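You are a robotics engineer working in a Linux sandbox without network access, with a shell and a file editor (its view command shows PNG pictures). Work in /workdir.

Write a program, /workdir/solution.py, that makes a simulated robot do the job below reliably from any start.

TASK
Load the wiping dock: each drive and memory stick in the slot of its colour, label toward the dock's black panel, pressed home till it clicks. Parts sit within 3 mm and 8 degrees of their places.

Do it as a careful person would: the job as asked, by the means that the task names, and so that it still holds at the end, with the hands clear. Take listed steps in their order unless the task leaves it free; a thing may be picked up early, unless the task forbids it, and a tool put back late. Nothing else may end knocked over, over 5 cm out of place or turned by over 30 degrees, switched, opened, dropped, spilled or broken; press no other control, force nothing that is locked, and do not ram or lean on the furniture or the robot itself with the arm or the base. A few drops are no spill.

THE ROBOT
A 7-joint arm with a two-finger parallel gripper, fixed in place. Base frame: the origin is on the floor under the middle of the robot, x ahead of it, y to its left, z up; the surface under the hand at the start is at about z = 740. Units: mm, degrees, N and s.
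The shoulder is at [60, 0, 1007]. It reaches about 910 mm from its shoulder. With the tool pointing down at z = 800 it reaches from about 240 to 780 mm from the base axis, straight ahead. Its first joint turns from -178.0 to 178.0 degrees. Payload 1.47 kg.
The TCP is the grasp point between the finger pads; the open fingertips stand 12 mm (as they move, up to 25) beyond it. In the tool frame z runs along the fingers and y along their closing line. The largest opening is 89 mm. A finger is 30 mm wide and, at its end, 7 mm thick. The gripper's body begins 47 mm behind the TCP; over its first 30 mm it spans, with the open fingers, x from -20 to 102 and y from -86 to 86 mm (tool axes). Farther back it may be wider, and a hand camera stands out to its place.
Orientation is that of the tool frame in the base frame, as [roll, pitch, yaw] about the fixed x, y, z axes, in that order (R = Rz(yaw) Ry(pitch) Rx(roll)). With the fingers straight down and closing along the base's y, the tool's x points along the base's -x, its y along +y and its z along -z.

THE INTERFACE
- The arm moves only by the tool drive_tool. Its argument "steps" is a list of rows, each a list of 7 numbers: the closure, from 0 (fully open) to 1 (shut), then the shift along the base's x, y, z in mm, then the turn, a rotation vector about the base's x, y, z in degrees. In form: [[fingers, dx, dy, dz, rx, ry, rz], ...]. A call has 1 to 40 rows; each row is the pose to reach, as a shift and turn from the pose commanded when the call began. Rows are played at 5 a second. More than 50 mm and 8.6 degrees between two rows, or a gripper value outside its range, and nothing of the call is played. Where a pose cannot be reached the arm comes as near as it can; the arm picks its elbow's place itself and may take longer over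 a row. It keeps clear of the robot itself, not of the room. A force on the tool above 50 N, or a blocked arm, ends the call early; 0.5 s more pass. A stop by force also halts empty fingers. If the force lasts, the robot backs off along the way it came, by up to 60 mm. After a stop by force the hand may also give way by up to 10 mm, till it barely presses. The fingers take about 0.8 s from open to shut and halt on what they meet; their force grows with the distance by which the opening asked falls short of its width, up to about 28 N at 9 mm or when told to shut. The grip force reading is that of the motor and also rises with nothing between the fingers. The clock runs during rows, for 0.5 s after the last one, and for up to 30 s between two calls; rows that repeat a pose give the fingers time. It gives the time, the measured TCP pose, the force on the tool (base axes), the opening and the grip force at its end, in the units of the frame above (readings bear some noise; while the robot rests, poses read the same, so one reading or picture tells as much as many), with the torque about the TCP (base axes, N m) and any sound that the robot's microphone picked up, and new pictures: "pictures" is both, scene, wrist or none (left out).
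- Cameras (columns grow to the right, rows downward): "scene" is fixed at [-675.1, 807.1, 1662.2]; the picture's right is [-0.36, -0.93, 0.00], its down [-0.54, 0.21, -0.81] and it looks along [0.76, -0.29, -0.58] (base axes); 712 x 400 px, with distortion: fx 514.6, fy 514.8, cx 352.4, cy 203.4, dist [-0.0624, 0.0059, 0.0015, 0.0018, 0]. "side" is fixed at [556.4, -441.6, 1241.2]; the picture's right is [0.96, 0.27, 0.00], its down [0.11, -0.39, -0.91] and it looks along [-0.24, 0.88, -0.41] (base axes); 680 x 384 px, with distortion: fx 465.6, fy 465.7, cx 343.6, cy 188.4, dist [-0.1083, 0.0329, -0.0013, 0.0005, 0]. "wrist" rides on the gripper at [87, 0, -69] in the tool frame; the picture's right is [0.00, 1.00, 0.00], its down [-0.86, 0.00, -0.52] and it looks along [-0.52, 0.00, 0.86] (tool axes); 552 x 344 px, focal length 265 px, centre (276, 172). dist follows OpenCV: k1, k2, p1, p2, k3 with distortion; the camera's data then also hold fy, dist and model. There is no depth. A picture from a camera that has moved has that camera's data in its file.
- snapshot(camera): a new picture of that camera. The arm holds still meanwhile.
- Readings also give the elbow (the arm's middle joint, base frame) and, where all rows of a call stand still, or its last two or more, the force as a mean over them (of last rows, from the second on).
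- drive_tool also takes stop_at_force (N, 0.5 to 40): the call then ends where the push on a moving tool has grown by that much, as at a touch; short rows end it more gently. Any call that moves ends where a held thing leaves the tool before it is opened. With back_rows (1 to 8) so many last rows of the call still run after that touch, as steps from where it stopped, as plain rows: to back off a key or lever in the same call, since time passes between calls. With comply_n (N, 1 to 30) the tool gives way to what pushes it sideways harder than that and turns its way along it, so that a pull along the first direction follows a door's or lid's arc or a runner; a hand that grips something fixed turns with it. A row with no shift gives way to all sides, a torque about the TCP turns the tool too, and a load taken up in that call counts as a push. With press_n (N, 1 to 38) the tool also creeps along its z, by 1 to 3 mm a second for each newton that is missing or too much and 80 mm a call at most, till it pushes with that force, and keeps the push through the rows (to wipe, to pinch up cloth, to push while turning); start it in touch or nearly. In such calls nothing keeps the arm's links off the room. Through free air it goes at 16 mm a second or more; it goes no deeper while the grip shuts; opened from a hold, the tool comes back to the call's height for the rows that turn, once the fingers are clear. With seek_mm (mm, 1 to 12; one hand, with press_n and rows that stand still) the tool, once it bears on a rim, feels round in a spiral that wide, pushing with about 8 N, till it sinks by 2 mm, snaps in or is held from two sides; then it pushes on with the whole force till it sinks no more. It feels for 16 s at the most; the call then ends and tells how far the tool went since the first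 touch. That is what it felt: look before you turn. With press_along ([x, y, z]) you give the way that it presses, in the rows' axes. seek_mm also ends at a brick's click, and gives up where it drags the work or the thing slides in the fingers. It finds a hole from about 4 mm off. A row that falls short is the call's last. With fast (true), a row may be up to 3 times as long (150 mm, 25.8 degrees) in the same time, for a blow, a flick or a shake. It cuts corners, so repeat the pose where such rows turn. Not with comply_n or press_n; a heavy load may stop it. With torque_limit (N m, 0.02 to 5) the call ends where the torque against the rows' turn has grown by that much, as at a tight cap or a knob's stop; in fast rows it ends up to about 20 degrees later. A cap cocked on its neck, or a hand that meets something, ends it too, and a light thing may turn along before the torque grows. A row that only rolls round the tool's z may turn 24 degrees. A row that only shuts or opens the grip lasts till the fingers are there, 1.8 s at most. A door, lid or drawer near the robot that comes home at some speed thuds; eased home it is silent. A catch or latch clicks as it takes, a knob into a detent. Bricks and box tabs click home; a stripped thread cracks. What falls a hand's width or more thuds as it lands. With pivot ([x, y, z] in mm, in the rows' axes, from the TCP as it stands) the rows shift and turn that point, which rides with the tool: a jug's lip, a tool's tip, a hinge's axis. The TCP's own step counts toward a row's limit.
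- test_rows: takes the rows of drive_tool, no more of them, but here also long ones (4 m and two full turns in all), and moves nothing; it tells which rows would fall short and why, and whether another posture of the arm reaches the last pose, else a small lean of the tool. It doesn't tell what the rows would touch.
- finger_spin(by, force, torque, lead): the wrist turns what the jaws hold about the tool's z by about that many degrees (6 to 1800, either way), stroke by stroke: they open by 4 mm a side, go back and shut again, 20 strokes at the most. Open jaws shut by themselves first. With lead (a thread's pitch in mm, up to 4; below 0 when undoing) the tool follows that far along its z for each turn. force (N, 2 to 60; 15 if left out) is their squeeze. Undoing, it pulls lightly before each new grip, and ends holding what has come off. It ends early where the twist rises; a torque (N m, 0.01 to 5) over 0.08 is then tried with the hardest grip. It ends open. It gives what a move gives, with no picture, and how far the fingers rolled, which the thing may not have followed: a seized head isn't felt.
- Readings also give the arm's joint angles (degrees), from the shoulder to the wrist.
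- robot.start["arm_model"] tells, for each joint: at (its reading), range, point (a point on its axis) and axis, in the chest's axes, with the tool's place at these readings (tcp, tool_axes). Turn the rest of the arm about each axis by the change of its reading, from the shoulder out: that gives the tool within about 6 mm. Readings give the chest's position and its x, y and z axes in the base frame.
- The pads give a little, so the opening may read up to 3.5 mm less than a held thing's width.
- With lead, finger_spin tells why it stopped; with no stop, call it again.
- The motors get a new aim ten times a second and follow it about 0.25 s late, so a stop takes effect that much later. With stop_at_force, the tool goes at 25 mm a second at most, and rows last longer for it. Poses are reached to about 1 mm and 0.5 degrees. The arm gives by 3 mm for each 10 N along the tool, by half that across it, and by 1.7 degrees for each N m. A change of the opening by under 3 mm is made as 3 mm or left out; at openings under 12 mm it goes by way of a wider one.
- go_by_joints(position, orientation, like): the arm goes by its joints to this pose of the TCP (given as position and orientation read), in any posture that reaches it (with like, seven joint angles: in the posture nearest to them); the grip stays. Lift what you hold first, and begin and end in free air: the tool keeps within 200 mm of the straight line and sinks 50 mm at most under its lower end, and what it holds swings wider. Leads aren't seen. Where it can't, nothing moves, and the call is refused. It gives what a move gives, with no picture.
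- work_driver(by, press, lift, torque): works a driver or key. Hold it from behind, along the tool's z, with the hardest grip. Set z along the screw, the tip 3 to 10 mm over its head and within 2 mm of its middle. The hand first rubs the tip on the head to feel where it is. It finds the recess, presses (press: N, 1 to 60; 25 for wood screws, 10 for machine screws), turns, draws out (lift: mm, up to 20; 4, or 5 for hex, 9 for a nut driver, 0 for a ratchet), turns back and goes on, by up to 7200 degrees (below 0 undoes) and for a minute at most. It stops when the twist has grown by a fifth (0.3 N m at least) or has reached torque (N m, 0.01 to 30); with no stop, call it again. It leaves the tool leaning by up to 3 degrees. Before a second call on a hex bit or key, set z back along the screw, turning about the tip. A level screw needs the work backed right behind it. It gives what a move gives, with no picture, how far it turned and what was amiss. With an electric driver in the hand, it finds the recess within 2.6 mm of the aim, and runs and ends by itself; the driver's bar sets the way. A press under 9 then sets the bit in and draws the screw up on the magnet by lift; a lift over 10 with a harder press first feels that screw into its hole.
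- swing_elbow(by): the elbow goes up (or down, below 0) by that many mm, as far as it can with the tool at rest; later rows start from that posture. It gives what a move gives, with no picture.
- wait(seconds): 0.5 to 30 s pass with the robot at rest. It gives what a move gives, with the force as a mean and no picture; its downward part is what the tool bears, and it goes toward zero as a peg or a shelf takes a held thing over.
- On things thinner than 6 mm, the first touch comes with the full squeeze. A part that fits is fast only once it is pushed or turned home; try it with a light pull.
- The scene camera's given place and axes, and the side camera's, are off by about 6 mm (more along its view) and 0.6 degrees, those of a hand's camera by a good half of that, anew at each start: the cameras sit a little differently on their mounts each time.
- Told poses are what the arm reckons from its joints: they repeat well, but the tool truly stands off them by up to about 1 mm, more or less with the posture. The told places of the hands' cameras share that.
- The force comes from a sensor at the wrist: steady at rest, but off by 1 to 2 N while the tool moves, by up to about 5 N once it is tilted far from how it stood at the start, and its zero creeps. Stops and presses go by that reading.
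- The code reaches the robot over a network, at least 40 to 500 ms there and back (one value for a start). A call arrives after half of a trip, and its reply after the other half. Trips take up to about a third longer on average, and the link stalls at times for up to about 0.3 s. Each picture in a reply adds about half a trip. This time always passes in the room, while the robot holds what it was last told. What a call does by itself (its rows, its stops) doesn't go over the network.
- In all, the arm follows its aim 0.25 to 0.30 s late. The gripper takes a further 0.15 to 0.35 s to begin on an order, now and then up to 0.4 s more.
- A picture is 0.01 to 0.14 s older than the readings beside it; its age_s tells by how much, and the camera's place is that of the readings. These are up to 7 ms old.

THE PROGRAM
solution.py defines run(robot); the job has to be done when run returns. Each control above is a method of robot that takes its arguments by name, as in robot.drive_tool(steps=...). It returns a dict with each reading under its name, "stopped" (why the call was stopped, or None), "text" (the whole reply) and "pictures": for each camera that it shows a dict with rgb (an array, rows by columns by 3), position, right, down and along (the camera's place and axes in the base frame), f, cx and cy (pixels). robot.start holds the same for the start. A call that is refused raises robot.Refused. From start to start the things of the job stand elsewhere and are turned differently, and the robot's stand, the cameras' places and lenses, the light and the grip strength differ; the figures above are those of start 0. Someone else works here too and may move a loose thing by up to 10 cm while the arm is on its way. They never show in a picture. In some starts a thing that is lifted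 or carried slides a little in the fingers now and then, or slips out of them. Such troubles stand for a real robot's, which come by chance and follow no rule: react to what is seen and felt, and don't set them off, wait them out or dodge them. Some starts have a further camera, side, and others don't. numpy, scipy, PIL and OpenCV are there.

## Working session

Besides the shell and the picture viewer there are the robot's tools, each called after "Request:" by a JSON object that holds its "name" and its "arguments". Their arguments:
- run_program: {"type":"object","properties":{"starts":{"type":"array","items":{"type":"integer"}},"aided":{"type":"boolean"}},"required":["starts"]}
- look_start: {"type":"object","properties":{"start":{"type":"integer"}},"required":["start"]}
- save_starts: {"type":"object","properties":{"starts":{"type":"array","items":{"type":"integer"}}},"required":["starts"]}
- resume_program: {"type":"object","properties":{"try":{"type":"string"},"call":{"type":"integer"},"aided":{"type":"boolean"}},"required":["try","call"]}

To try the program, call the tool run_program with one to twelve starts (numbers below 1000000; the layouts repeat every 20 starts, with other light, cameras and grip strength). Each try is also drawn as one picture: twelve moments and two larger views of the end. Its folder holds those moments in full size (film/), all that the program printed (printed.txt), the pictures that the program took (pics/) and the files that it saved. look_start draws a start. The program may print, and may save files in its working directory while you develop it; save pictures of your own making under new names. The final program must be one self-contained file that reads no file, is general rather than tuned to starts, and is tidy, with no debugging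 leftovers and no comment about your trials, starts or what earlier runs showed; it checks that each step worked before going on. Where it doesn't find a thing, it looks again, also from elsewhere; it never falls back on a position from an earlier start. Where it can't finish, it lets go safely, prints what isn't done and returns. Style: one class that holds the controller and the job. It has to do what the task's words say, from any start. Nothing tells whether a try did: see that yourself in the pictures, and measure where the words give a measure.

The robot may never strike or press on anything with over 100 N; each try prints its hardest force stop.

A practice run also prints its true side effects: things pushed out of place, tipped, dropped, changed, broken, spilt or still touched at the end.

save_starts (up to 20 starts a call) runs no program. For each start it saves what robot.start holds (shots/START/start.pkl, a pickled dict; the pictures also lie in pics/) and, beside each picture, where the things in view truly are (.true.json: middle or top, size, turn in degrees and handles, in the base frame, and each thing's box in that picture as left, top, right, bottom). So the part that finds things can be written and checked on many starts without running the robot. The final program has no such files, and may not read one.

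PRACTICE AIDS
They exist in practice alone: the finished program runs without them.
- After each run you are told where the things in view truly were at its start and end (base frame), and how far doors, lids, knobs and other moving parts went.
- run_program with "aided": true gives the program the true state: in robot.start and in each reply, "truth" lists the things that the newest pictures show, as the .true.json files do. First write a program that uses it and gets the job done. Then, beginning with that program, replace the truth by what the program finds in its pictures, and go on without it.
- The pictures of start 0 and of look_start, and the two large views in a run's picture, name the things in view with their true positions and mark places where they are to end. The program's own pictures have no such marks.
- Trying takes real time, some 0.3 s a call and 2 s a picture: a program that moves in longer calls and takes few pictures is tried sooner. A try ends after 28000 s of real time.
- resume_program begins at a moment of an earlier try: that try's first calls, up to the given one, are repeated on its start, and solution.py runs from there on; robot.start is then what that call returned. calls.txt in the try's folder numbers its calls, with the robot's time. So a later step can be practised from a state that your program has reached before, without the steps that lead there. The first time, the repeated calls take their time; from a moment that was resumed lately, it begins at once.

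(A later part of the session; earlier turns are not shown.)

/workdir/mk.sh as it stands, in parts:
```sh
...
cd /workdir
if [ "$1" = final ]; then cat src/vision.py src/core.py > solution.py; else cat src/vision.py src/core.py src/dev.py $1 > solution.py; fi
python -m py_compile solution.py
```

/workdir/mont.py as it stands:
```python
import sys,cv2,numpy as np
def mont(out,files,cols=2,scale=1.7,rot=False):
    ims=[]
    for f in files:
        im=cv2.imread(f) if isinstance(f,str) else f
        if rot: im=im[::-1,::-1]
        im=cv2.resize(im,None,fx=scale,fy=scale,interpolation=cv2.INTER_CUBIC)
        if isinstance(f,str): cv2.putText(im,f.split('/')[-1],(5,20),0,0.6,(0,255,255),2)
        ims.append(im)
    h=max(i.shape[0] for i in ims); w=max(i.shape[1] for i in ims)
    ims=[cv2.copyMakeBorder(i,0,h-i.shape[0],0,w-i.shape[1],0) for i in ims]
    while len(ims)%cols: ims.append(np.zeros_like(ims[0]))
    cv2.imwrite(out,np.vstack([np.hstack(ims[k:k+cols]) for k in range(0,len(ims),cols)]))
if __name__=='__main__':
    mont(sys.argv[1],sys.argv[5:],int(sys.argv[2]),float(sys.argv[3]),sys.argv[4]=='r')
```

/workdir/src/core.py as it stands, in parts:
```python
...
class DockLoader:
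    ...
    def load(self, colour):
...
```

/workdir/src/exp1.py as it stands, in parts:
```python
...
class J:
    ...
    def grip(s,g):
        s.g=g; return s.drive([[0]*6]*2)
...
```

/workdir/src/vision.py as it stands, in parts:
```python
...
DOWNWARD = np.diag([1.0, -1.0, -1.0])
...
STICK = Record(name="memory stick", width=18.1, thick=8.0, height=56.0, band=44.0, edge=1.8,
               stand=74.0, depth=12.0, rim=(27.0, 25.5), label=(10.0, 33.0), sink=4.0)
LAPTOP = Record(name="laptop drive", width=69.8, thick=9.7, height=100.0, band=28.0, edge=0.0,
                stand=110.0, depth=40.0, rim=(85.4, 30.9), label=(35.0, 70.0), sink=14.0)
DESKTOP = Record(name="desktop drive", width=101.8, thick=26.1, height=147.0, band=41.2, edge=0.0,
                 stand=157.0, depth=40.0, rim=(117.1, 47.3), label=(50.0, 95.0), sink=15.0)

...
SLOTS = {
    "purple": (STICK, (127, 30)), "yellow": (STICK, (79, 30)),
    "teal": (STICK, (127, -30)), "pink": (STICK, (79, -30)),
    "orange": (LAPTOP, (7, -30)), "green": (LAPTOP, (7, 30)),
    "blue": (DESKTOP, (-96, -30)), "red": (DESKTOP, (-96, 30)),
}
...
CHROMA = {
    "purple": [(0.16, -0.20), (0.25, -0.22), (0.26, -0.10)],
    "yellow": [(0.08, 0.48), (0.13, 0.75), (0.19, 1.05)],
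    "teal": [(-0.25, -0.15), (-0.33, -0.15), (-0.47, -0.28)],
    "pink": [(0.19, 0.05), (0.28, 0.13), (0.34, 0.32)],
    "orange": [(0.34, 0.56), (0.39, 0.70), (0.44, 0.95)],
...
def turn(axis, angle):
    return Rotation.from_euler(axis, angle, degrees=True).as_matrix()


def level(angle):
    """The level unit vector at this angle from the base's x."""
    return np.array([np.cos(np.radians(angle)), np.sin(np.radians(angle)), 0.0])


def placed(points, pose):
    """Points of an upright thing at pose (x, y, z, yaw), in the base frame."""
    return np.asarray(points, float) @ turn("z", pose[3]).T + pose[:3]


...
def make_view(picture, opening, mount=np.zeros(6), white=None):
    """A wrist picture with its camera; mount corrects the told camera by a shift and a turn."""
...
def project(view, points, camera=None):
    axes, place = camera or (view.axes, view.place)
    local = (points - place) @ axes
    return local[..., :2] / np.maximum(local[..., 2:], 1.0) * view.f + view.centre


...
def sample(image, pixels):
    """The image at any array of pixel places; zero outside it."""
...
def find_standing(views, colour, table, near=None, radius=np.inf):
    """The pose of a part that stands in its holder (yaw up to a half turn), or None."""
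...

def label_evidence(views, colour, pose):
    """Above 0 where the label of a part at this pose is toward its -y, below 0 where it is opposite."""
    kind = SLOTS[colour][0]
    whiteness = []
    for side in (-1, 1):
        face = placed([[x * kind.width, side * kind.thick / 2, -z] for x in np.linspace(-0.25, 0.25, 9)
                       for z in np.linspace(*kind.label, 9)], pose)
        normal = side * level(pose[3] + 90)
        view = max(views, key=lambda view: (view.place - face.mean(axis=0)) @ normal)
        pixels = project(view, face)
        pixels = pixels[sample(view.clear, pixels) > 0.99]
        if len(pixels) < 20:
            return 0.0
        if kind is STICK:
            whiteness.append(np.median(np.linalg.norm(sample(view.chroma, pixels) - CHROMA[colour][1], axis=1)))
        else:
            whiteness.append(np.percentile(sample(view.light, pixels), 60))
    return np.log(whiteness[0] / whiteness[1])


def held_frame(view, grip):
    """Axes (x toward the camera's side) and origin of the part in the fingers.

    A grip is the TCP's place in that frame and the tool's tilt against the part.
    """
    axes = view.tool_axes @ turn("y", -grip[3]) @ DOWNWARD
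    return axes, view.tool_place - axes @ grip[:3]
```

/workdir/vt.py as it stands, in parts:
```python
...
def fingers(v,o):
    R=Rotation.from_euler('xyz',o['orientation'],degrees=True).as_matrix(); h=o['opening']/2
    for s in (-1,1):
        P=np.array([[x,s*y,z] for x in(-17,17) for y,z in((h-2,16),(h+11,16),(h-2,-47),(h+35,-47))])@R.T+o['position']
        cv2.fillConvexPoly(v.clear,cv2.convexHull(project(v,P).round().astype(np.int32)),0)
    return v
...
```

```bash
cd /workdir && awk '$1>=312 && $1<=347 && $1+0==$1' runs/006_start0/log.txt | cut -c1-170 | sed 's/_load2\///'; grep -A14 "===== blue" runs/006_start0/log.txt | cut -c1-200| head -24
```

```text
312 SNAP 65 pick 
313 385.4 pick/move 1 [526.4, 101.9, 845.6] [180.0, -12.0, 25.3] F [0.2, -0.2, 0.4] T [0.04, 0.04, 0.02] op 34.0 0.1  
314 387.5 pick/move 6 [526.9, 102.4, 809.9] [180.0, -12.0, 25.4] F [0.2, -0.4, 0.3] T [0.05, 0.05, 0.02] op 34.0 0.2  
315 388.4 pick/settle/move 1 [526.8, 102.5, 810.0] [180.0, -12.0, 25.4] F [0.2, -0.3, 0.2] T [0.05, 0.04, 0.02] op 34.0 0.0  
316 389.3 pick/settle 1 [526.8, 102.4, 809.9] [180.0, -12.0, 25.4] F [0.2, -0.3, 0.3] T [0.05, 0.06, 0.01] op 34.0 0.0  
317 391.1 pick/set_opening 3 [526.8, 102.4, 809.9] [180.0, -12.0, 25.4] F [0.3, -0.6, 0.3] T [0.04, 0.04, 0.02] op 8.7 27.5  
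318 SNAP 66 pick [([526.0, 102.0, 786.0], 25.0, 0, [758.0, 814.0])]
319 393.4 pick/move 6 [526.5, 102.3, 845.5] [180.0, -12.1, 25.4] F [0.0, -0.3, 0.1] T [0.06, 0.02, 0.01] op 8.7 27.5  
320 395.7 pick/move 8 [526.5, 102.3, 1064.0] [180.0, -12.0, 25.4] F [0.3, -0.3, 0.1] T [0.04, 0.06, 0.02] op 9.2 27.8  
321 400.4 carry/move 20 [324.8, 566.3, 1065.4] [-179.9, -12.0, 131.6] F [0.0, -0.2, 0.7] T [0.02, 0.0, -0.02] op 9.2 27.5  
322 401.3 carry 1 [324.9, 566.2, 1065.2] [-179.9, -12.0, 131.6] F [0.3, -0.4, 0.3] T [0.05, 0.03, -0.01] op 9.2 27.9  
323 SNAP 67 carry [([326.0, 565.0, 1039.0], 131.0, 1, [1010.0, 1067.0])]
324 403.7 carry/move 7 [324.6, 565.9, 879.0] [-180.0, -12.2, 131.7] F [0.3, -0.5, 0.3] T [0.06, 0.03, 0.0] op 9.2 27.8  
325 404.6 enter/move 1 [324.6, 565.8, 878.8] [-180.0, -12.2, 131.7] F [0.3, -0.4, 0.3] T [0.06, 0.04, -0.01] op 9.2 27.6  
326 405.4 enter 1 [324.7, 565.8, 878.8] [-180.0, -12.2, 131.7] F [0.4, -0.4, 0.2] T [0.05, 0.04, 0.0] op 9.2 27.6  
327 SNAP 68 enter [([325.0, 565.0, 852.0], 131.0, 1, [824.0, 880.0])]
328 406.7 enter/move 1 [305.2, 548.8, 878.5] [179.7, -11.7, 131.7] F [0.2, -0.7, 0.5] T [0.08, 0.03, -0.01] op 9.2 27.4  
329 407.6 enter/settle/move 1 [304.6, 549.3, 863.5] [-179.6, -12.0, 131.6] F [0.2, -0.3, 0.3] T [0.05, 0.02, 0.0] op 9.2 28.1  
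330 408.5 enter/settle 1 [304.7, 549.1, 863.5] [-179.6, -12.0, 131.6] F [0.3, -0.3, 0.2] T [0.04, 0.03, 0.0] op 9.2 28.0  
331 409.3 enter/settle/move 1 [304.6, 548.9, 864.6] [179.9, -12.2, 131.7] F [0.3, -0.1, 0.1] T [0.02, 0.04, 0.0] op 9.2 27.6  
332 410.2 enter/settle 1 [304.7, 548.7, 864.3] [-180.0, -12.2, 131.7] F [0.2, -0.2, 0.1] T [0.02, 0.03, 0.0] op 9.2 28.1  
333 411.1 enter/settle/move 1 [306.2, 549.7, 863.4] [179.7, -11.7, 131.3] F [0.3, -0.3, 0.3] T [0.04, 0.03, 0.01] op 9.2 28.1  
334 412.0 enter/settle 1 [305.9, 549.6, 863.4] [179.7, -11.8, 131.3] F [0.3, -0.2, 0.3] T [0.02, 0.03, 0.01] op 9.2 27.1  
335 412.8 enter/settle/move 1 [305.4, 548.4, 864.4] [180.0, -12.2, 131.7] F [0.3, -0.3, 0.2] T [0.04, 0.03, 0.0] op 9.2 27.8  
336 413.7 enter/push 1 [305.8, 548.3, 861.2] [179.9, -12.2, 131.7] F [0.3, -0.3, 0.1] T [0.04, 0.04, 0.01] op 9.2 27.9  
337 414.6 enter/push 1 [305.8, 548.7, 858.2] [179.9, -12.2, 131.7] F [0.3, -0.4, 0.3] T [0.05, 0.05, 0.0] op 9.2 28.3  
338 415.7 enter/push 1 [305.1, 548.7, 855.2] [-179.9, -12.2, 131.7] F [-0.5, -1.2, 1.0] T [-0.01, 0.12, 0.01] op 9.2 27.6  
339 416.6 enter/push 1 [305.2, 548.6, 854.2] [180.0, -12.2, 131.7] F [-0.5, -1.1, 3.3] T [-0.01, 0.1, 0.01] op 9.2 28.2  
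340 417.4 enter/push 1 [304.9, 548.3, 852.7] [179.8, -12.3, 131.8] F [-0.6, -1.0, 6.2] T [0.02, 0.07, 0.0] op 9.2 27.4  
341 418.3 enter/push 1 [304.8, 548.2, 850.2] [179.8, -12.3, 131.8] F [-0.7, -1.4, 7.0] T [0.0, 0.09, 0.01] op 9.2 27.5  
342 419.2 enter/push 1 [305.1, 548.5, 849.8] [179.8, -12.4, 131.8] F [-1.2, -2.4, 9.6] T [-0.08, 0.14, 0.01] op 9.2 28.1  
343 420.0 enter/push 1 [304.9, 548.4, 849.7] [179.6, -12.4, 131.8] F [-0.1, -1.6, 10.0] T [-0.03, 0.08, 0.01] op 9.2 27.5  
344 420.9 enter/push 1 [305.0, 548.4, 849.4] [179.6, -12.5, 131.8] F [-1.0, -1.7, 11.2] T [-0.02, 0.11, 0.01] op 9.2 28.0  
345 SNAP 69 enter [([306.0, 548.0, 823.0], 131.0, 1, [795.0, 851.0])]
346 422.0 enter/ease_off 1 [304.8, 548.3, 849.4] [179.5, -12.4, 131.8] F [1.2, 0.7, 5.2] T [0.1, 0.0, 0.01] op 9.2 28.1  
347 422.9 enter/ease_off 1 [304.8, 548.2, 849.4] [179.5, -12.4, 131.9] F [1.3, 2.5, 2.0] T [0.2, 0.0, 0.02] op 9.2 28.1  
===== blue
726 808.4 _load2/pick/set_opening 3 [308.3, 450.9, 1064.5] [-179.5, -12.2, -48.8] F [0.2, -0.3, 0.4] T [0.06, 0.04, 0.0] op 51.5 0.0  
   > find_standing ['blue'] None 0.1s
   > find_standing ['blue'] {'pose': array([160.08, 627.61, 896.76,  61.82]), 'share': np.float64(0.96), 'fill': np.float64(0.94), 'quality': np.float64(0.91)} 0.6s
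727 813.9 _load2/pick/locate/move 20 [225.0, 536.0, 1045.1] [-180.0, -20.1, 61.2] F [0.3, -0.3, 0.1] T [0.05, 0.06, 0.02] op 51.5 0.1  
728 814.8 _load2/pick/locate/move 1 [224.5, 537.3, 1045.0] [-179.9, -20.1, 61.6] F [0.1, -0.4, 0.1] T [0.06, 0.04, 0.02] op 51.5 0.0  
729 815.6 _load2/pick/locate 1 [224.5, 537.3, 1045.2] [-179.9, -20.1, 61.6] F [0.1, -0.4, 0.1] T [0.06, 0.04, 0.02] op 51.5 0.1  
730 SNAP 112 _load2/pick/locate 
731 818.0 _load2/pick/locate/move 7 [48.1, 630.3, 1044.7] [179.6, -20.1, 62.2] F [0.1, -0.3, 0.2] T [0.03, 0.04, 0.02] op 51.5 0.1  
732 818.9 _load2/pick/locate 1 [48.3, 629.8, 1044.5] [179.6, -20.2, 62.2] F [0.1, -0.3, 0.3] T [0.04, 0.04, 0.02] op 51.5 0.0  
733 SNAP 113 _load2/pick/locate 
   > find_standing ['blue'] {'pose': array([160.35, 627.34, 896.76,  61.9 ]), 'share': np.float64(0.98), 'fill': np.float64(0.93), 'quality': np.float64(0.91)} 0.2s
   > label_evidence ['blue'] -0.10052928 0.0s
734 820.3 _load2/pick/locate/move 1 [48.7, 631.0, 1044.4] [-179.9, -19.6, 62.1] F [0.4, -0.5, 0.2] T [0.07, 0.07, 0.04] op 51.5 0.0  
735 821.1 _load2/pick/locate 1 [48.7, 631.0, 1044.4] [-179.9, -19.6, 62.1] F [0.3, -0.4, 0.1] T [0.05, 0.05, 0.03] op 51.5 0.1  
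--
===== blue
839 954.6 _load2/pick/set_opening 3 [48.2, 630.3, 1064.8] [-179.9, -19.9, 61.8] F [0.3, -0.4, 0.3] T [0.07, 0.08, 0.03] op 51.5 0.1  
   > find_standing ['blue'] {'pose': array([160.13, 627.51, 896.76,  61.9 ]), 'share': np.float64(0.98), 'fill': np.float64(0.93), 'quality': np.float64(0.91)} 0.2s
840 955.8 _load2/pick/locate/move 1 [48.8, 630.9, 1045.0] [179.9, -19.8, 62.3] F [0.3, -0.1, 0.0] T [0.02, 0.07, 0.03] op 51.5 0.0  
841 956.6 _load2/pick/locate 1 [48.7, 631.0, 1045.2] [180.0, -19.8, 62.3] F [0.3, -0.2, 0.3] T [0.03, 0.07, 0.03] op 51.5 0.1  
842 SNAP 148 _load2/pick/locate 
843 958.9 _load2/pick/locate/move 7 [225.3, 536.2, 1044.7] [179.9, -19.8, 61.9] F [0.3, -0.5, 0.2] T [0.07, 0.06, 0.03] op 51.5 0.2  
844 959.8 _load2/pick/locate 1 [225.0, 536.5, 1044.6] [179.9, -19.8, 61.9] F [0.2, -0.4, 0.1] T [0.05, 0.06, 0.03] op 51.5 0.0  
```

```bash
cd /workdir && cat > sh.py <<'EOF'
import sys,pickle,time,glob; sys.path.insert(0,'src')
from vision import *
from mont import mont
np.set_printoptions(linewidth=200,suppress=True,precision=2)
TC=['red','blue','green','orange','yellow','purple','pink','teal']
def shots(run,start): return pickle.load(open(f'runs/{run:03d}_start{start}/shots.pkl','rb'))
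def bgr(s): return np.ascontiguousarray(s['pic']['rgb'][:,:,::-1])
def view(s): return make_view(s['pic'],s['opening'],s['mount'],s['white'])
EOF
python -c "
from sh import *
S=shots(6,0); S1=shots(6,1)
print([(i,s['tag'].split('/')[-1]) for i,s in enumerate(S) if 8<i<38])
mont('pics/a.png',[bgr(S[i]) for i in (11,12,34,35,68,102)]+[bgr(S1[i]) for i in (9,10)],2,1.6)"
```

```text
[(9, 'locate'), (10, 'locate'), (11, 'locate'), (12, 'locate'), (13, 'locate'), (14, 'locate'), (15, 'survey'), (16, 'survey'), (17, 'survey'), (18, 'locate'), (19, 'locate'), (20, 'locate'), (21, 'locate'), (22, 'survey'), (23, 'survey'), (24, 'survey'), (25, 'survey'), (26, 'locate'), (27, 'locate'), (28, 'locate'), (29, 'locate'), (30, 'locate'), (31, 'locate'), (32, 'locate'), (33, 'locate'), (34, 'pick'), (35, 'pick'), (36, 'pick'), (37, 'carry')]
```

View /workdir/pics/a.png

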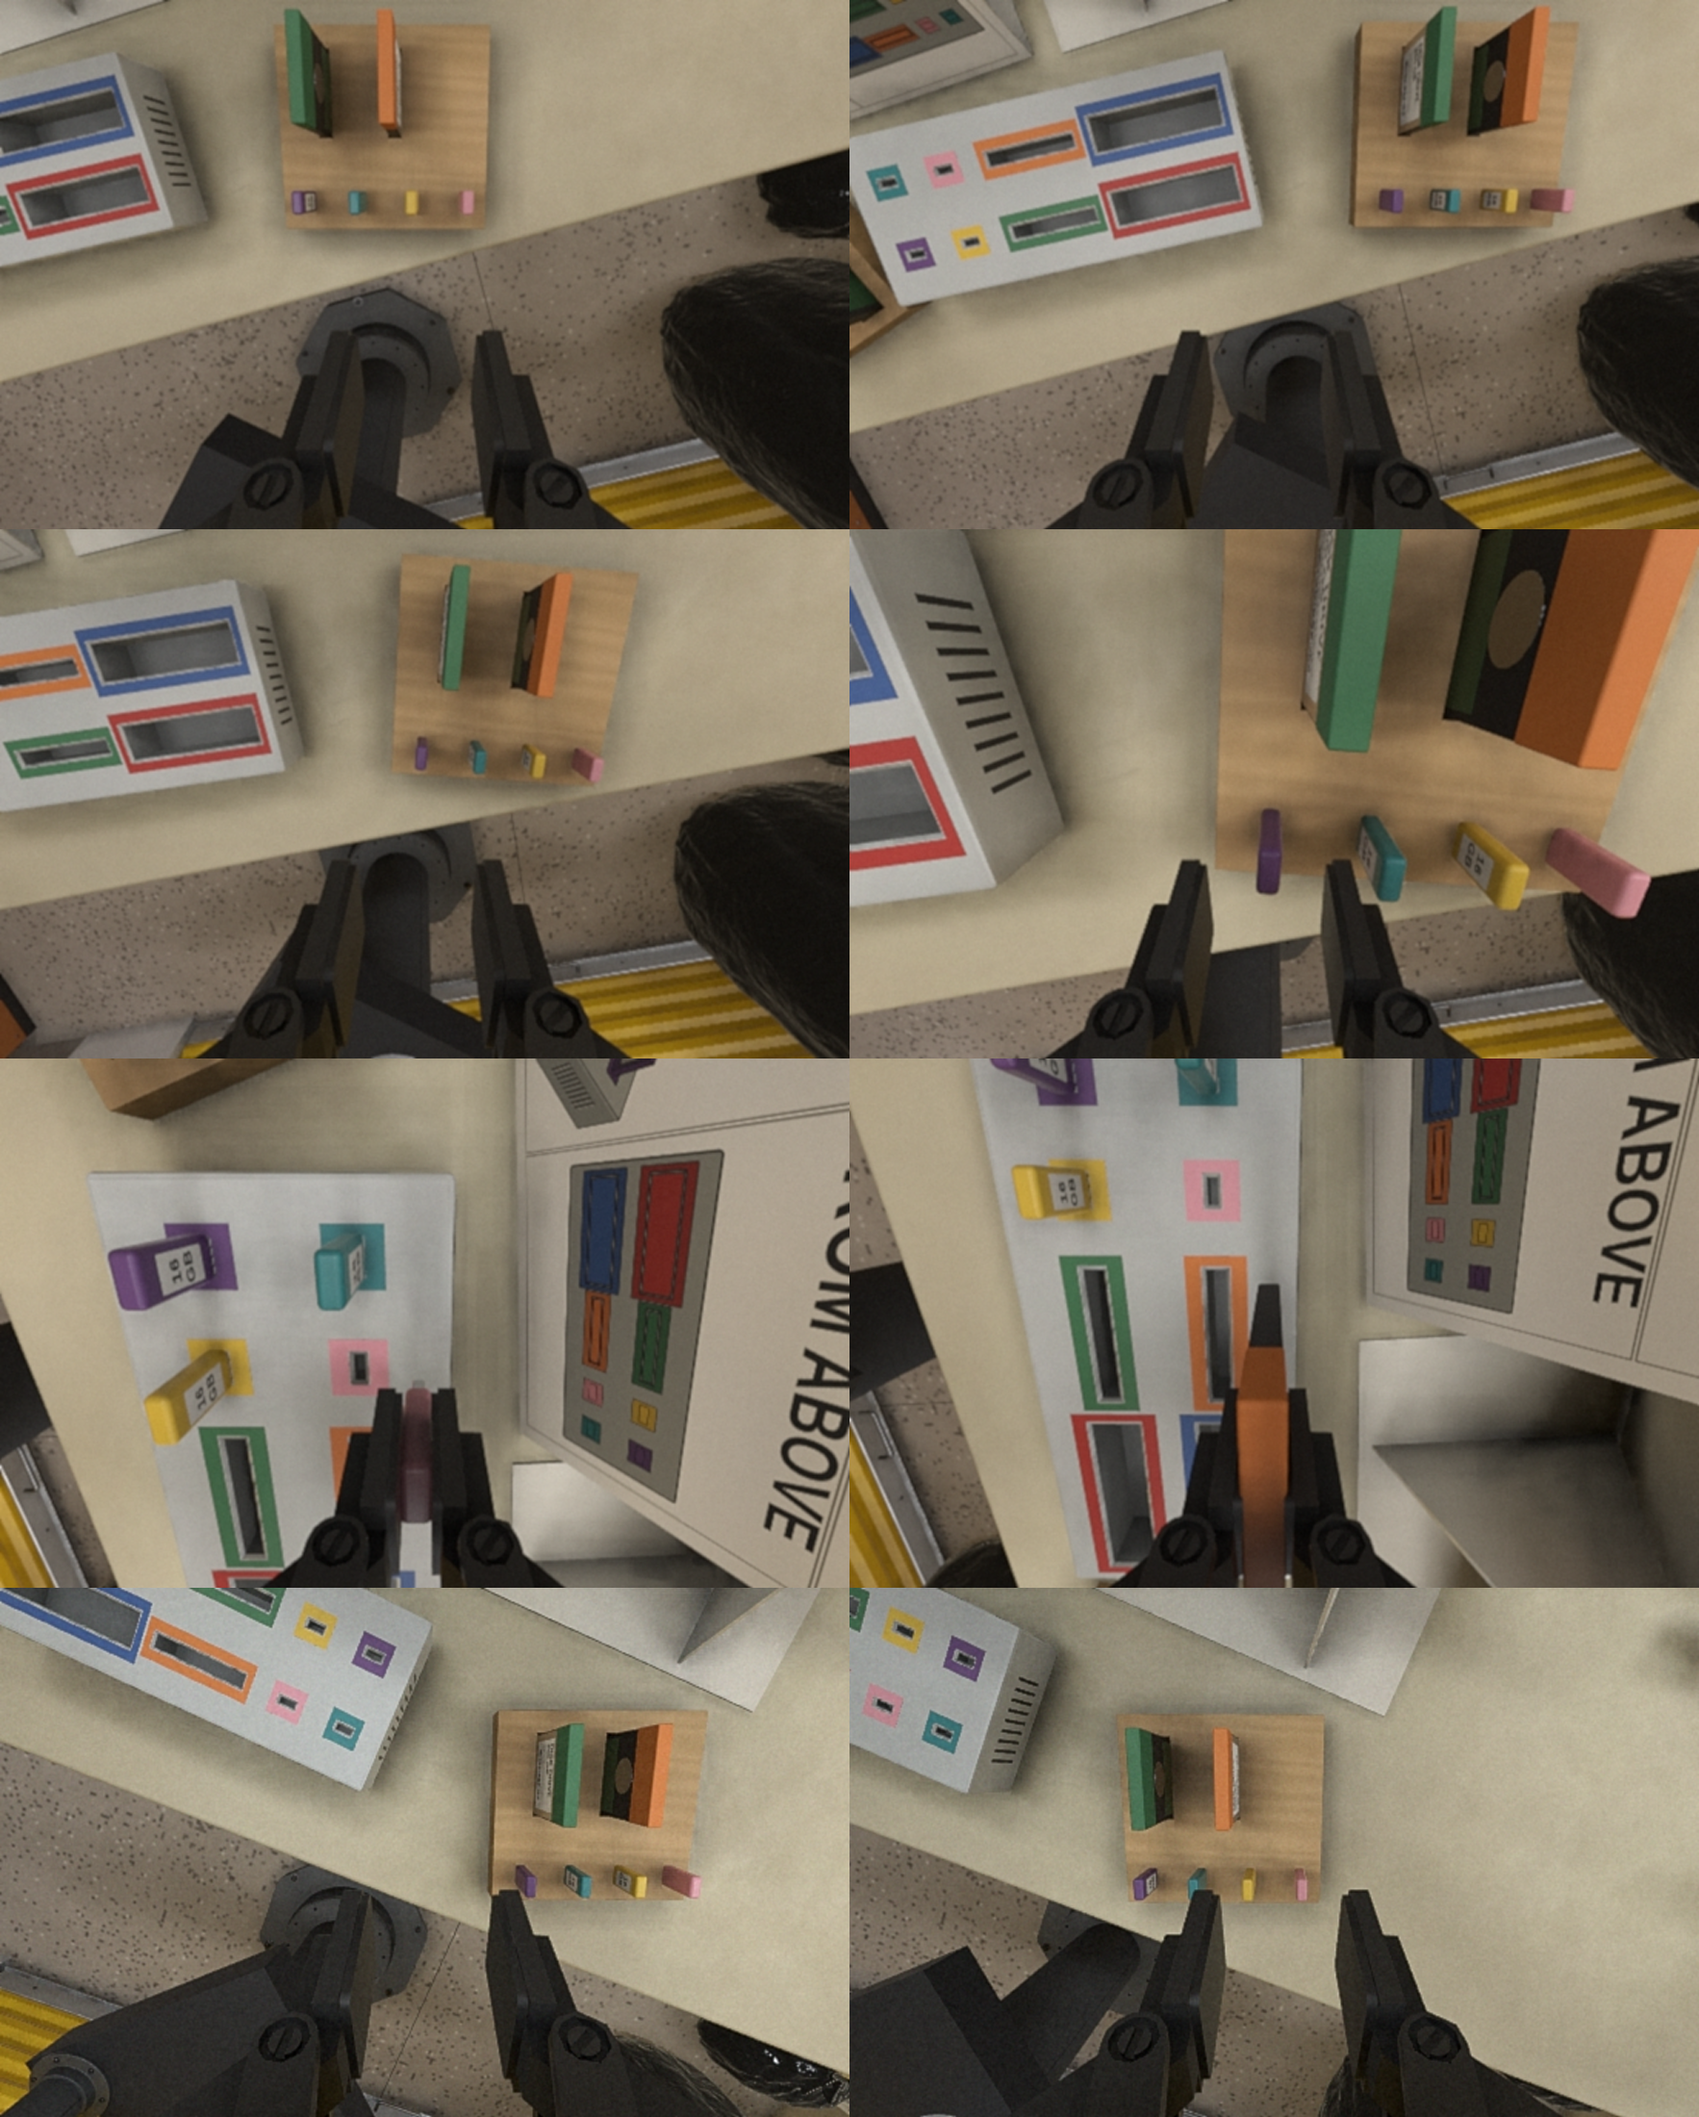

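```bash
cd /workdir && cat > lab.py <<'EOF'
from sh import *
def face(v,c,pose,side,sc=3):
    k=SLOTS[c][0]; H=k.stand-30
    xs=np.linspace(-k.width/2-3,k.width/2+3,int(70)); zs=np.linspace(3,-H-3,100)
    P=np.stack([*np.meshgrid(xs,zs)],-1); P=np.stack([P[...,0],np.full(P.shape[:2],side*k.thick/2),P[...,1]],-1)
    return sample(v.rgb,project(v,placed(P,pose)))[:,:,::-1].clip(0,255).astype(np.uint8)
ims=[]
for st in (0,1):
    S=shots(6,st); done=set()
    L=[i for i,s in enumerate(S) if s['tag'].endswith('locate')]
    for a,b in zip(L[::2],L[1::2]):
        c=S[a]['colour']; V=[view(S[a]),view(S[b])]
        g=(V[0].tool_place+V[1].tool_place)/2
        f=find_standing(V,c,740,g,80)
        if not f or c in done or np.linalg.norm(f.pose[:2]-g[:2]-50*level(f.pose[3])[:2])>20: continue
        done.add(c); print(st,c,a,f.pose,round(f.share,2),round(f.fill,2),round(label_evidence(V,c,f.pose),2))
        for side in (-1,1):
            n=side*level(f.pose[3]+90); v=max(V,key=lambda v:(v.place-f.pose[:3])@n)
            ims.append(face(v,c,f.pose,side))
mont('pics/a.png',ims,8,3)
EOF
python lab.py
```

```text
0 purple 11 [460.66 219.71 814.    28.11] 0.56 0.52 0.6
0 yellow 42 [504.63 141.22 814.    29.21] 0.8 0.93 -1.65
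0 teal 50 [482.58 181.06 814.    29.52] 0.51 0.54 -0.92
0 pink 62 [526.44 102.02 814.    29.91] 0.78 0.91 0.77
0 orange 96 [575.31 199.23 850.    28.93] 1.0 0.93 1.05
0 green 104 [546.39 251.61 850.    28.79] 0.95 0.65 -0.44
0 blue 112 [160.37 627.34 897.    61.93] 0.97 0.93 -0.1
0 red 190 [ 98.44 660.69 897.    61.97] 0.92 0.93 0.13
1 purple 11 [440.78 217.97 814.    60.54] 0.5 0.74 0.26
1 yellow 95 [524.31 183.12 814.    68.03] 0.86 0.93 -2.17
1 teal 120 [482.64 200.68 814.    64.99] 0.56 0.8 -0.91
1 pink 132 [565.71 165.69 814.    65.76] 0.78 0.92 0.39
1 orange 142 [544.98 272.05 850.    67.11] 1.0 0.93 1.02
1 green 150 [489.56 295.42 850.    67.12] 0.75 0.83 -0.53
1 red 161 [ 13.82 721.42 897.    56.79] 0.98 0.93 0.14
1 blue 206 [ 72.42 682.91 897.    56.88] 0.97 0.93 -0.06
```

View /workdir/pics/a.png

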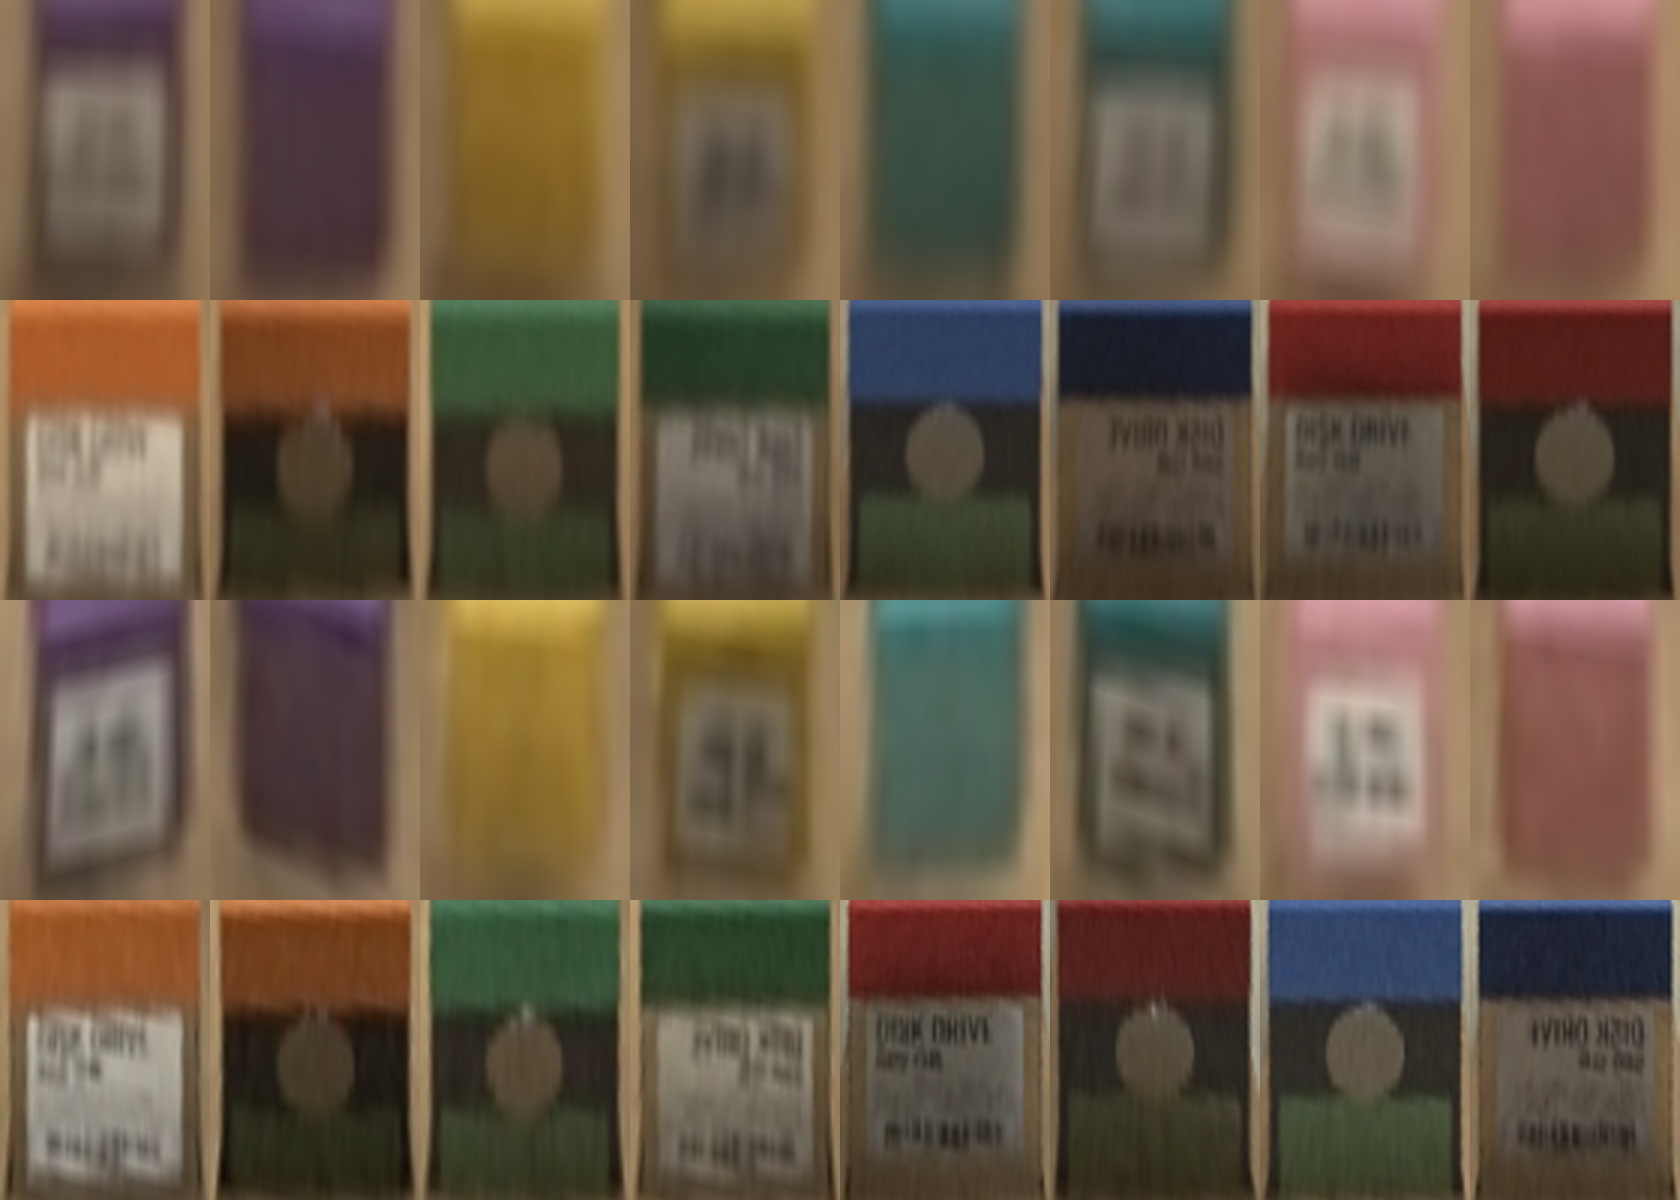

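```bash
cd /workdir && python - <<'EOF'
s=open('src/vision.py').read()
i=s.index('def label_evidence')
s=s[:i]+'''def label_evidence(views, colour, pose):
    """Above 0 where the label of a part at this pose is toward its -y, below 0 where it is opposite."""
    kind = SLOTS[colour][0]

    def patch(image, view, side, across, down):
        points = [[sign * x * kind.width, side * kind.thick / 2, -z] for sign in (-1, 1)
                  for x in np.linspace(*across, 5) for z in np.linspace(*down, 9)]
        pixels = project(view, placed(points, pose))
        return sample(image, pixels[sample(view.clear, pixels) > 0.99])

    paleness = []
    for side in (-1, 1):
        view = max(views, key=lambda view: side * view.place @ level(pose[3] + 90))
        if kind is STICK:
            label = patch(view.rgb, view, side, (0.03, 0.27), (11, 31))
            plain = patch(view.chroma, view, side, (0.03, 0.27), (11, 31))
        else:
            label = patch(view.light, view, side, (0.27, 0.37), (kind.band + 5, 1.8 * kind.band))
            plain = patch(view.light, view, side, (0.1, 0.37), (0.35 * kind.band, 0.8 * kind.band))
        if min(len(label), len(plain)) < 30:
            return 0.0
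        if kind is STICK:
            hue = np.array(CHROMA[colour][0])
            paleness.append(np.log(np.percentile(label.min(axis=1), 70) + 4) - np.median(plain @ hue) / (hue @ hue))
        else:
            paleness.append(np.log(np.median(label) / np.median(plain)))
    return paleness[0] - paleness[1]


# ---------------------------------------------------------------- the part in the hand

def held_frame(view, grip):
    """Axes (x toward the camera's side) and origin of the part in the fingers.

    A grip is the TCP's place in that frame and the tool's tilt against the part.
    """
    axes = view.tool_axes @ turn("y", -grip[3]) @ DOWNWARD
    return axes, view.tool_place - grip[:3] @ axes.T


def held_edges(kind):
    """The edges that the camera sees of a held part: for each its points, direction and outward side."""
    x, y = kind.width / 2, kind.thick / 2
    if kind is STICK:
        cut = 0.3 * kind.edge
        across = [(cut - x, -cut, 0.5 * y), (x - cut, -cut, 0.5 * y), (x - cut, cut - kind.band, 0.5 * y),
                  (6.0, -kind.height, 0.25 * y)]
        sides = []
    else:
        across = [(x, z, 0.7 * y) for z in (0, -kind.band, -kind.height)]
        sides = [((x, -2), (x, 2 - kind.band)), ((x, -kind.band - 4), (x, 8 - kind.height)), ((x - 1, 0), (22, 0))]
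    edges = [np.linspace((a, -half, z), (a, half, z), 8) for a, z, half in across]
    edges += [np.linspace((a, side * y, b), (c, side * y, d), 8) for (a, b), (c, d) in sides for side in (-1, 1)]
    return np.array(edges), len(across)


def fit_held(view, kind, grip):
    """The grip as a view shows it, for a part that may have slid and turned in the fingers."""
    edges, crossing = held_edges(kind)
    logs = cv2.GaussianBlur(np.log(view.rgb + 15), (0, 0), 1.0)
    slopes = [np.linalg.norm(slope, axis=2) for slope in np.gradient(logs, axis=(0, 1))]
    slopes = [slope / (slope + 0.06) for slope in slopes]
    spread = np.array([2.0, 1.0, 8.0, 5.0])

    def pixels_of(grips, tilt):
        axes = view.tool_axes @ turn("y", -tilt) @ DOWNWARD
        points = np.broadcast_to(edges, (len(grips), *edges.shape)).copy()
        if kind is not STICK:
            behind = ((view.place - view.tool_place) @ axes)[0] + grips[:, 0] < kind.width / 2
            points[behind, :, :, 2] = 0
        return project(view, (points - grips[:, None, None]) @ axes.T + view.tool_place)

    slides = np.array([[x, 0, z] for x in np.arange(-6, 6.1, 0.5) for z in np.arange(-8, 22.1, 0.75)])
    best_score, best = -np.inf, grip
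    for lean in np.arange(-14, 14.1, 0.4):
        pixels = pixels_of(grip[:3] + slides, grip[3] + lean)
        scores = sample(slopes[0], pixels[:, :crossing]).mean(axis=2).sum(axis=1)
        scores += 0.5 * sample(slopes[1], pixels[:, crossing:]).mean(axis=2).sum(axis=1)
        scores -= 0.04 * (np.linalg.norm(slides / spread[:3], axis=1) + abs(lean) / spread[3])
        if scores.max() > best_score:
            best_score, best = scores.max(), grip + [*slides[scores.argmax()], lean]

    state = np.array([*best, 0.0])
    for reach in (2.5, 1.5):
        pixels = pixels_of(state[None, :3], state[3])[0]
        normals = (pixels[:, -1] - pixels[:, 0])[:, ::-1] * [1, -1]
        normals /= np.linalg.norm(normals, axis=1, keepdims=True) + 1e-9
        normals[crossing:] *= np.sign(normals[crossing:, :1] * edges[crossing:, 0, 1:2])
        outward = np.repeat(np.arange(len(edges)) >= crossing, edges.shape[1])
        normals = np.repeat(normals, edges.shape[1], axis=0)
        found, weight = strongest_edges(view, pixels.reshape(-1, 2), normals, reach)

        def residuals(state):
            misses = ((pixels_of(state[None, :3], state[3]).reshape(-1, 2) - found) * normals).sum(axis=1)
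            return np.concatenate([weight * (misses + outward * state[4]), 0.7 * (state[:4] - grip) / spread, 3 * state[4:]])

        state = least_squares(residuals, state, loss="cauchy", f_scale=0.6).x
    return Record(grip=state[:4], bias=state[4], score=best_score / (crossing + (len(edges) - crossing) / 2),
                  misses=residuals(state)[:-5].reshape(len(edges), -1).mean(axis=1), pixels=pixels_of(state[None, :3], state[3])[0])


def strongest_edges(view, pixels, normals, reach):
    """Along each normal, the point where the picture changes most, and how far to trust it."""
    steps = np.arange(-reach - 2, reach + 2.01, 0.25)
    rgb = sample(view.rgb, pixels[:, None] + normals[:, None] * steps[:, None])
    slope = np.linalg.norm(rgb[:, 4:] - rgb[:, :-4], axis=2)
    rows = np.arange(len(pixels))[:, None]
    window = slope[:, 6:-6].argmax(axis=1)[:, None] + np.arange(13)
    peak = slope[rows, window[:, 6:7]]
    weight = np.clip(slope[rows, window] - 0.4 * peak, 0, None)
    offset = (weight * steps[2:-2][window]).sum(axis=1) / (weight.sum(axis=1) + 1e-9)
    return pixels + normals * offset[:, None], np.clip((peak[:, 0] - 4) / 12, 0, 1)
'''
s=s.replace(', label=(10.0, 33.0)','').replace(', label=(35.0, 70.0)','').replace(', label=(50.0, 95.0)','')
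s=s.replace('stand=110.0, depth=40.0','stand=110.0, depth=28.0')
open('src/vision.py','w').write(s)
EOF
python lab.py
cat > held.py <<'EOF'
from sh import *
def truth_of(s):
    k=SLOTS[s['held']['colour']][0]
    T=[t for t in s['truth'] if t['name']==k.name and np.hypot(*(np.array(t['centre'][:2])-s['pose'][:2]))<22]
    return T[0] if T else None
def test(s,ims=None,name=''):
    k=SLOTS[s['held']['colour']][0]; v=view(s); t=truth_of(s); g0=s['held']['grip']
    t0=time.time(); f=fit_held(v,k,g0); ax,o=held_frame(v,f.grip); c=o-ax[:,2]*k.height/2
    e=(c-t['centre'])@ax if t else None
    print(name,s['held']['colour'],s['tag'].split('/')[-1],'d',f.grip-g0,'tilt0',g0[3],'err',e,'true tilt',t and t['tilt'],'sc %.2f b %.2f'%(f.score,f.bias),f.misses.round(1))
    if ims is not None:
        im=cv2.resize(bgr(s)[90:330,206:346],None,fx=3,fy=3,interpolation=cv2.INTER_CUBIC)
        for p in f.pixels.reshape(-1,2): cv2.circle(im,tuple(((p-[206,90]+.5)*3).astype(int)),1,(0,255,255),-1)
        ims.append(im)
if __name__=='__main__':
    ims=[]
    for st in (0,1):
        S=shots(6,st)
        for i,s in enumerate(S):
            if s['held'] and s['tag'].endswith('enter') and S[i-1]['tag'].endswith('carry'): test(s,ims,f'{st}/{i}')
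    S=pickle.load(open('runs/005_start0/saved.pkl','rb'))
    for i,c,g in ((27,'green',[0,0,-8,15]),(28,'green',[0,0,-8,15]),(35,'blue',[0,0,-15,15]),(37,'blue',[0,0,-15,15])):
        _,o,r=S[i]; test(dict(pic=o['pictures']['wrist'],opening=r['opening'],mount=np.array([2.38,-5.31,0.05,0.2,0.03,0.06]),white=None,truth=o['truth'],pose=np.array(r['position']),tag='x',held=dict(colour=c,grip=np.array(g,float))),ims,i)
    mont('pics/a.png',ims,6,0.75)
EOF
python held.py
```

```text
0 purple 11 [460.66 219.71 814.    28.11] 0.56 0.52 1.38
0 yellow 42 [504.63 141.22 814.    29.21] 0.8 0.93 -2.06
0 teal 50 [482.58 181.06 814.    29.52] 0.51 0.54 -1.38
0 pink 62 [526.44 102.02 814.    29.91] 0.78 0.91 1.73
0 orange 96 [575.31 199.23 850.    28.93] 1.0 0.93 1.28
0 green 104 [546.39 251.61 850.    28.79] 0.95 0.65 -1.22
0 blue 112 [160.37 627.34 897.    61.93] 0.97 0.93 -1.59
0 red 190 [ 98.44 660.69 897.    61.97] 0.92 0.93 0.81
1 purple 11 [440.78 217.97 814.    60.54] 0.5 0.74 1.26
1 yellow 95 [524.31 183.12 814.    68.03] 0.86 0.93 -1.64
1 teal 120 [482.64 200.68 814.    64.99] 0.56 0.8 -1.13
1 pink 132 [565.71 165.69 814.    65.76] 0.78 0.92 2.06
1 orange 142 [544.98 272.05 850.    67.11] 1.0 0.93 1.29
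1 green 150 [489.56 295.42 850.    67.12] 0.75 0.83 -1.38
1 red 161 [ 13.82 721.42 897.    56.79] 0.98 0.93 0.7
1 blue 206 [ 72.42 682.91 897.    56.88] 0.97 0.93 -1.46
0/38 purple enter d [-0.21 -0.    0.86  0.14] tilt0 12.0 err [ 1.06 -0.67 -0.45] true tilt 0 sc 0.79 b 0.00 [ 0.  -0.1  0.4 -0.3]
0/48 yellow enter d [ 1.36 -0.   -0.27 -1.66] tilt0 12.0 err [-1.24  0.   -0.33] true tilt 0 sc 0.70 b 0.00 [ 0.4 -0.1  0.9 -0.3]
0/60 teal enter d [-2.02 -0.   -0.77  2.15] tilt0 12.0 err [1.23 0.66 1.45] true tilt 1 sc 0.77 b 0.00 [-0.   0.1 -0.1  0.1]
0/68 pink enter d [ 0.4  -0.    3.94  0.61] tilt0 12.0 err [ 0.62 -0.83 -0.91] true tilt 1 sc 0.70 b 0.00 [ 0.  -0.1  0.4 -0.3]
0/85 pink enter d [-0.01 -0.    4.8   0.97] tilt0 12.0 err [ 0.14 -0.34 -0.83] true tilt 1 sc 0.69 b 0.00 [ 0.  -0.1  0.5 -0.3]
0/102 orange enter d [-3.03  0.02 -5.72  1.35] tilt0 12.0 err [ 2.68 -0.29  6.09] true tilt 0 sc 0.82 b 0.83 [ 0.3 -0.6  0.2 -0.1  0.5 -0.3 -0.5  0.4  0.2]
0/110 green enter d [-1.55 -0.07 -4.22  1.09] tilt0 12.0 err [0.77 0.61 4.51] true tilt 0 sc 0.79 b 0.56 [ 0.2 -0.6  0.2  0.3  0.  -0.4 -0.6  0.1  0.4]
1/101 yellow enter d [ 0.06  0.    4.26 -0.52] tilt0 12.0 err [ 0.91 -0.5   0.22] true tilt 1 sc 0.73 b 0.00 [ 0.  -0.   0.5 -0.3]
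1/118 yellow enter d [-0.22  0.    1.18 -0.26] tilt0 12.0 err [ 0.69  0.3  -0.58] true tilt 0 sc 0.72 b 0.00 [ 0.  -0.1  0.3 -0.2]
1/130 teal enter d [ 0.58 -0.    1.24 -0.43] tilt0 12.0 err [-0.03 -0.28 -1.38] true tilt 0 sc 0.73 b 0.00 [ 0.  -0.1  0.4 -0.3]
1/138 pink enter d [-2.99 -0.    0.05  2.81] tilt0 12.0 err [1.56 0.18 3.44] true tilt 1 sc 0.69 b 0.00 [ 0.   0.1  0.4 -0.2]
1/148 orange enter d [-1.1  -0.24 -1.8   0.76] tilt0 12.0 err [0.03 0.07 1.84] true tilt 0 sc 0.81 b 0.14 [ 0.2 -0.5  0.2  0.2 -0.1 -0.4 -0.8  0.2  0.4]
1/156 green enter d [-2.21 -0.29 -5.24  1.29] tilt0 12.0 err [2.84 0.2  6.49] true tilt 1 sc 0.81 b 0.95 [ 0.3 -0.   0.  -0.  -0.  -0.  -0.3  0.1  0.2]
27 green x d [-1.64  0.24 -1.92 -0.59] tilt0 15.0 err [2.16 0.38 5.17] true tilt 2 sc 0.77 b 0.77 [ 0.2 -0.2  0.3 -0.1 -0.1 -0.4 -0.3  0.6  0.3]
28 green x d [ 0.79  0.13  7.59 -3.14] tilt0 15.0 err [-0.04  0.21  1.89] true tilt 4 sc 0.68 b -0.04 [ 0.3 -0.5  0.2  0.4  0.4  0.3 -0.7 -0.1  0.4]
35 blue x d [-0.54  0.06 -2.19  0.19] tilt0 15.0 err [1.45 0.29 2.46] true tilt 0 sc 0.74 b 1.35 [ 0.1  0.   0.  -0.3  0.4  0.  -0.1  0.2  0.7]
37 blue x d [-0.41  0.1  -1.58 -0.04] tilt0 15.0 err [0.16 0.93 1.67] true tilt 0 sc 0.75 b 1.16 [ 0.1 -0.   0.   0.3 -0.1  0.5  0.3  1.   0.5]
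```

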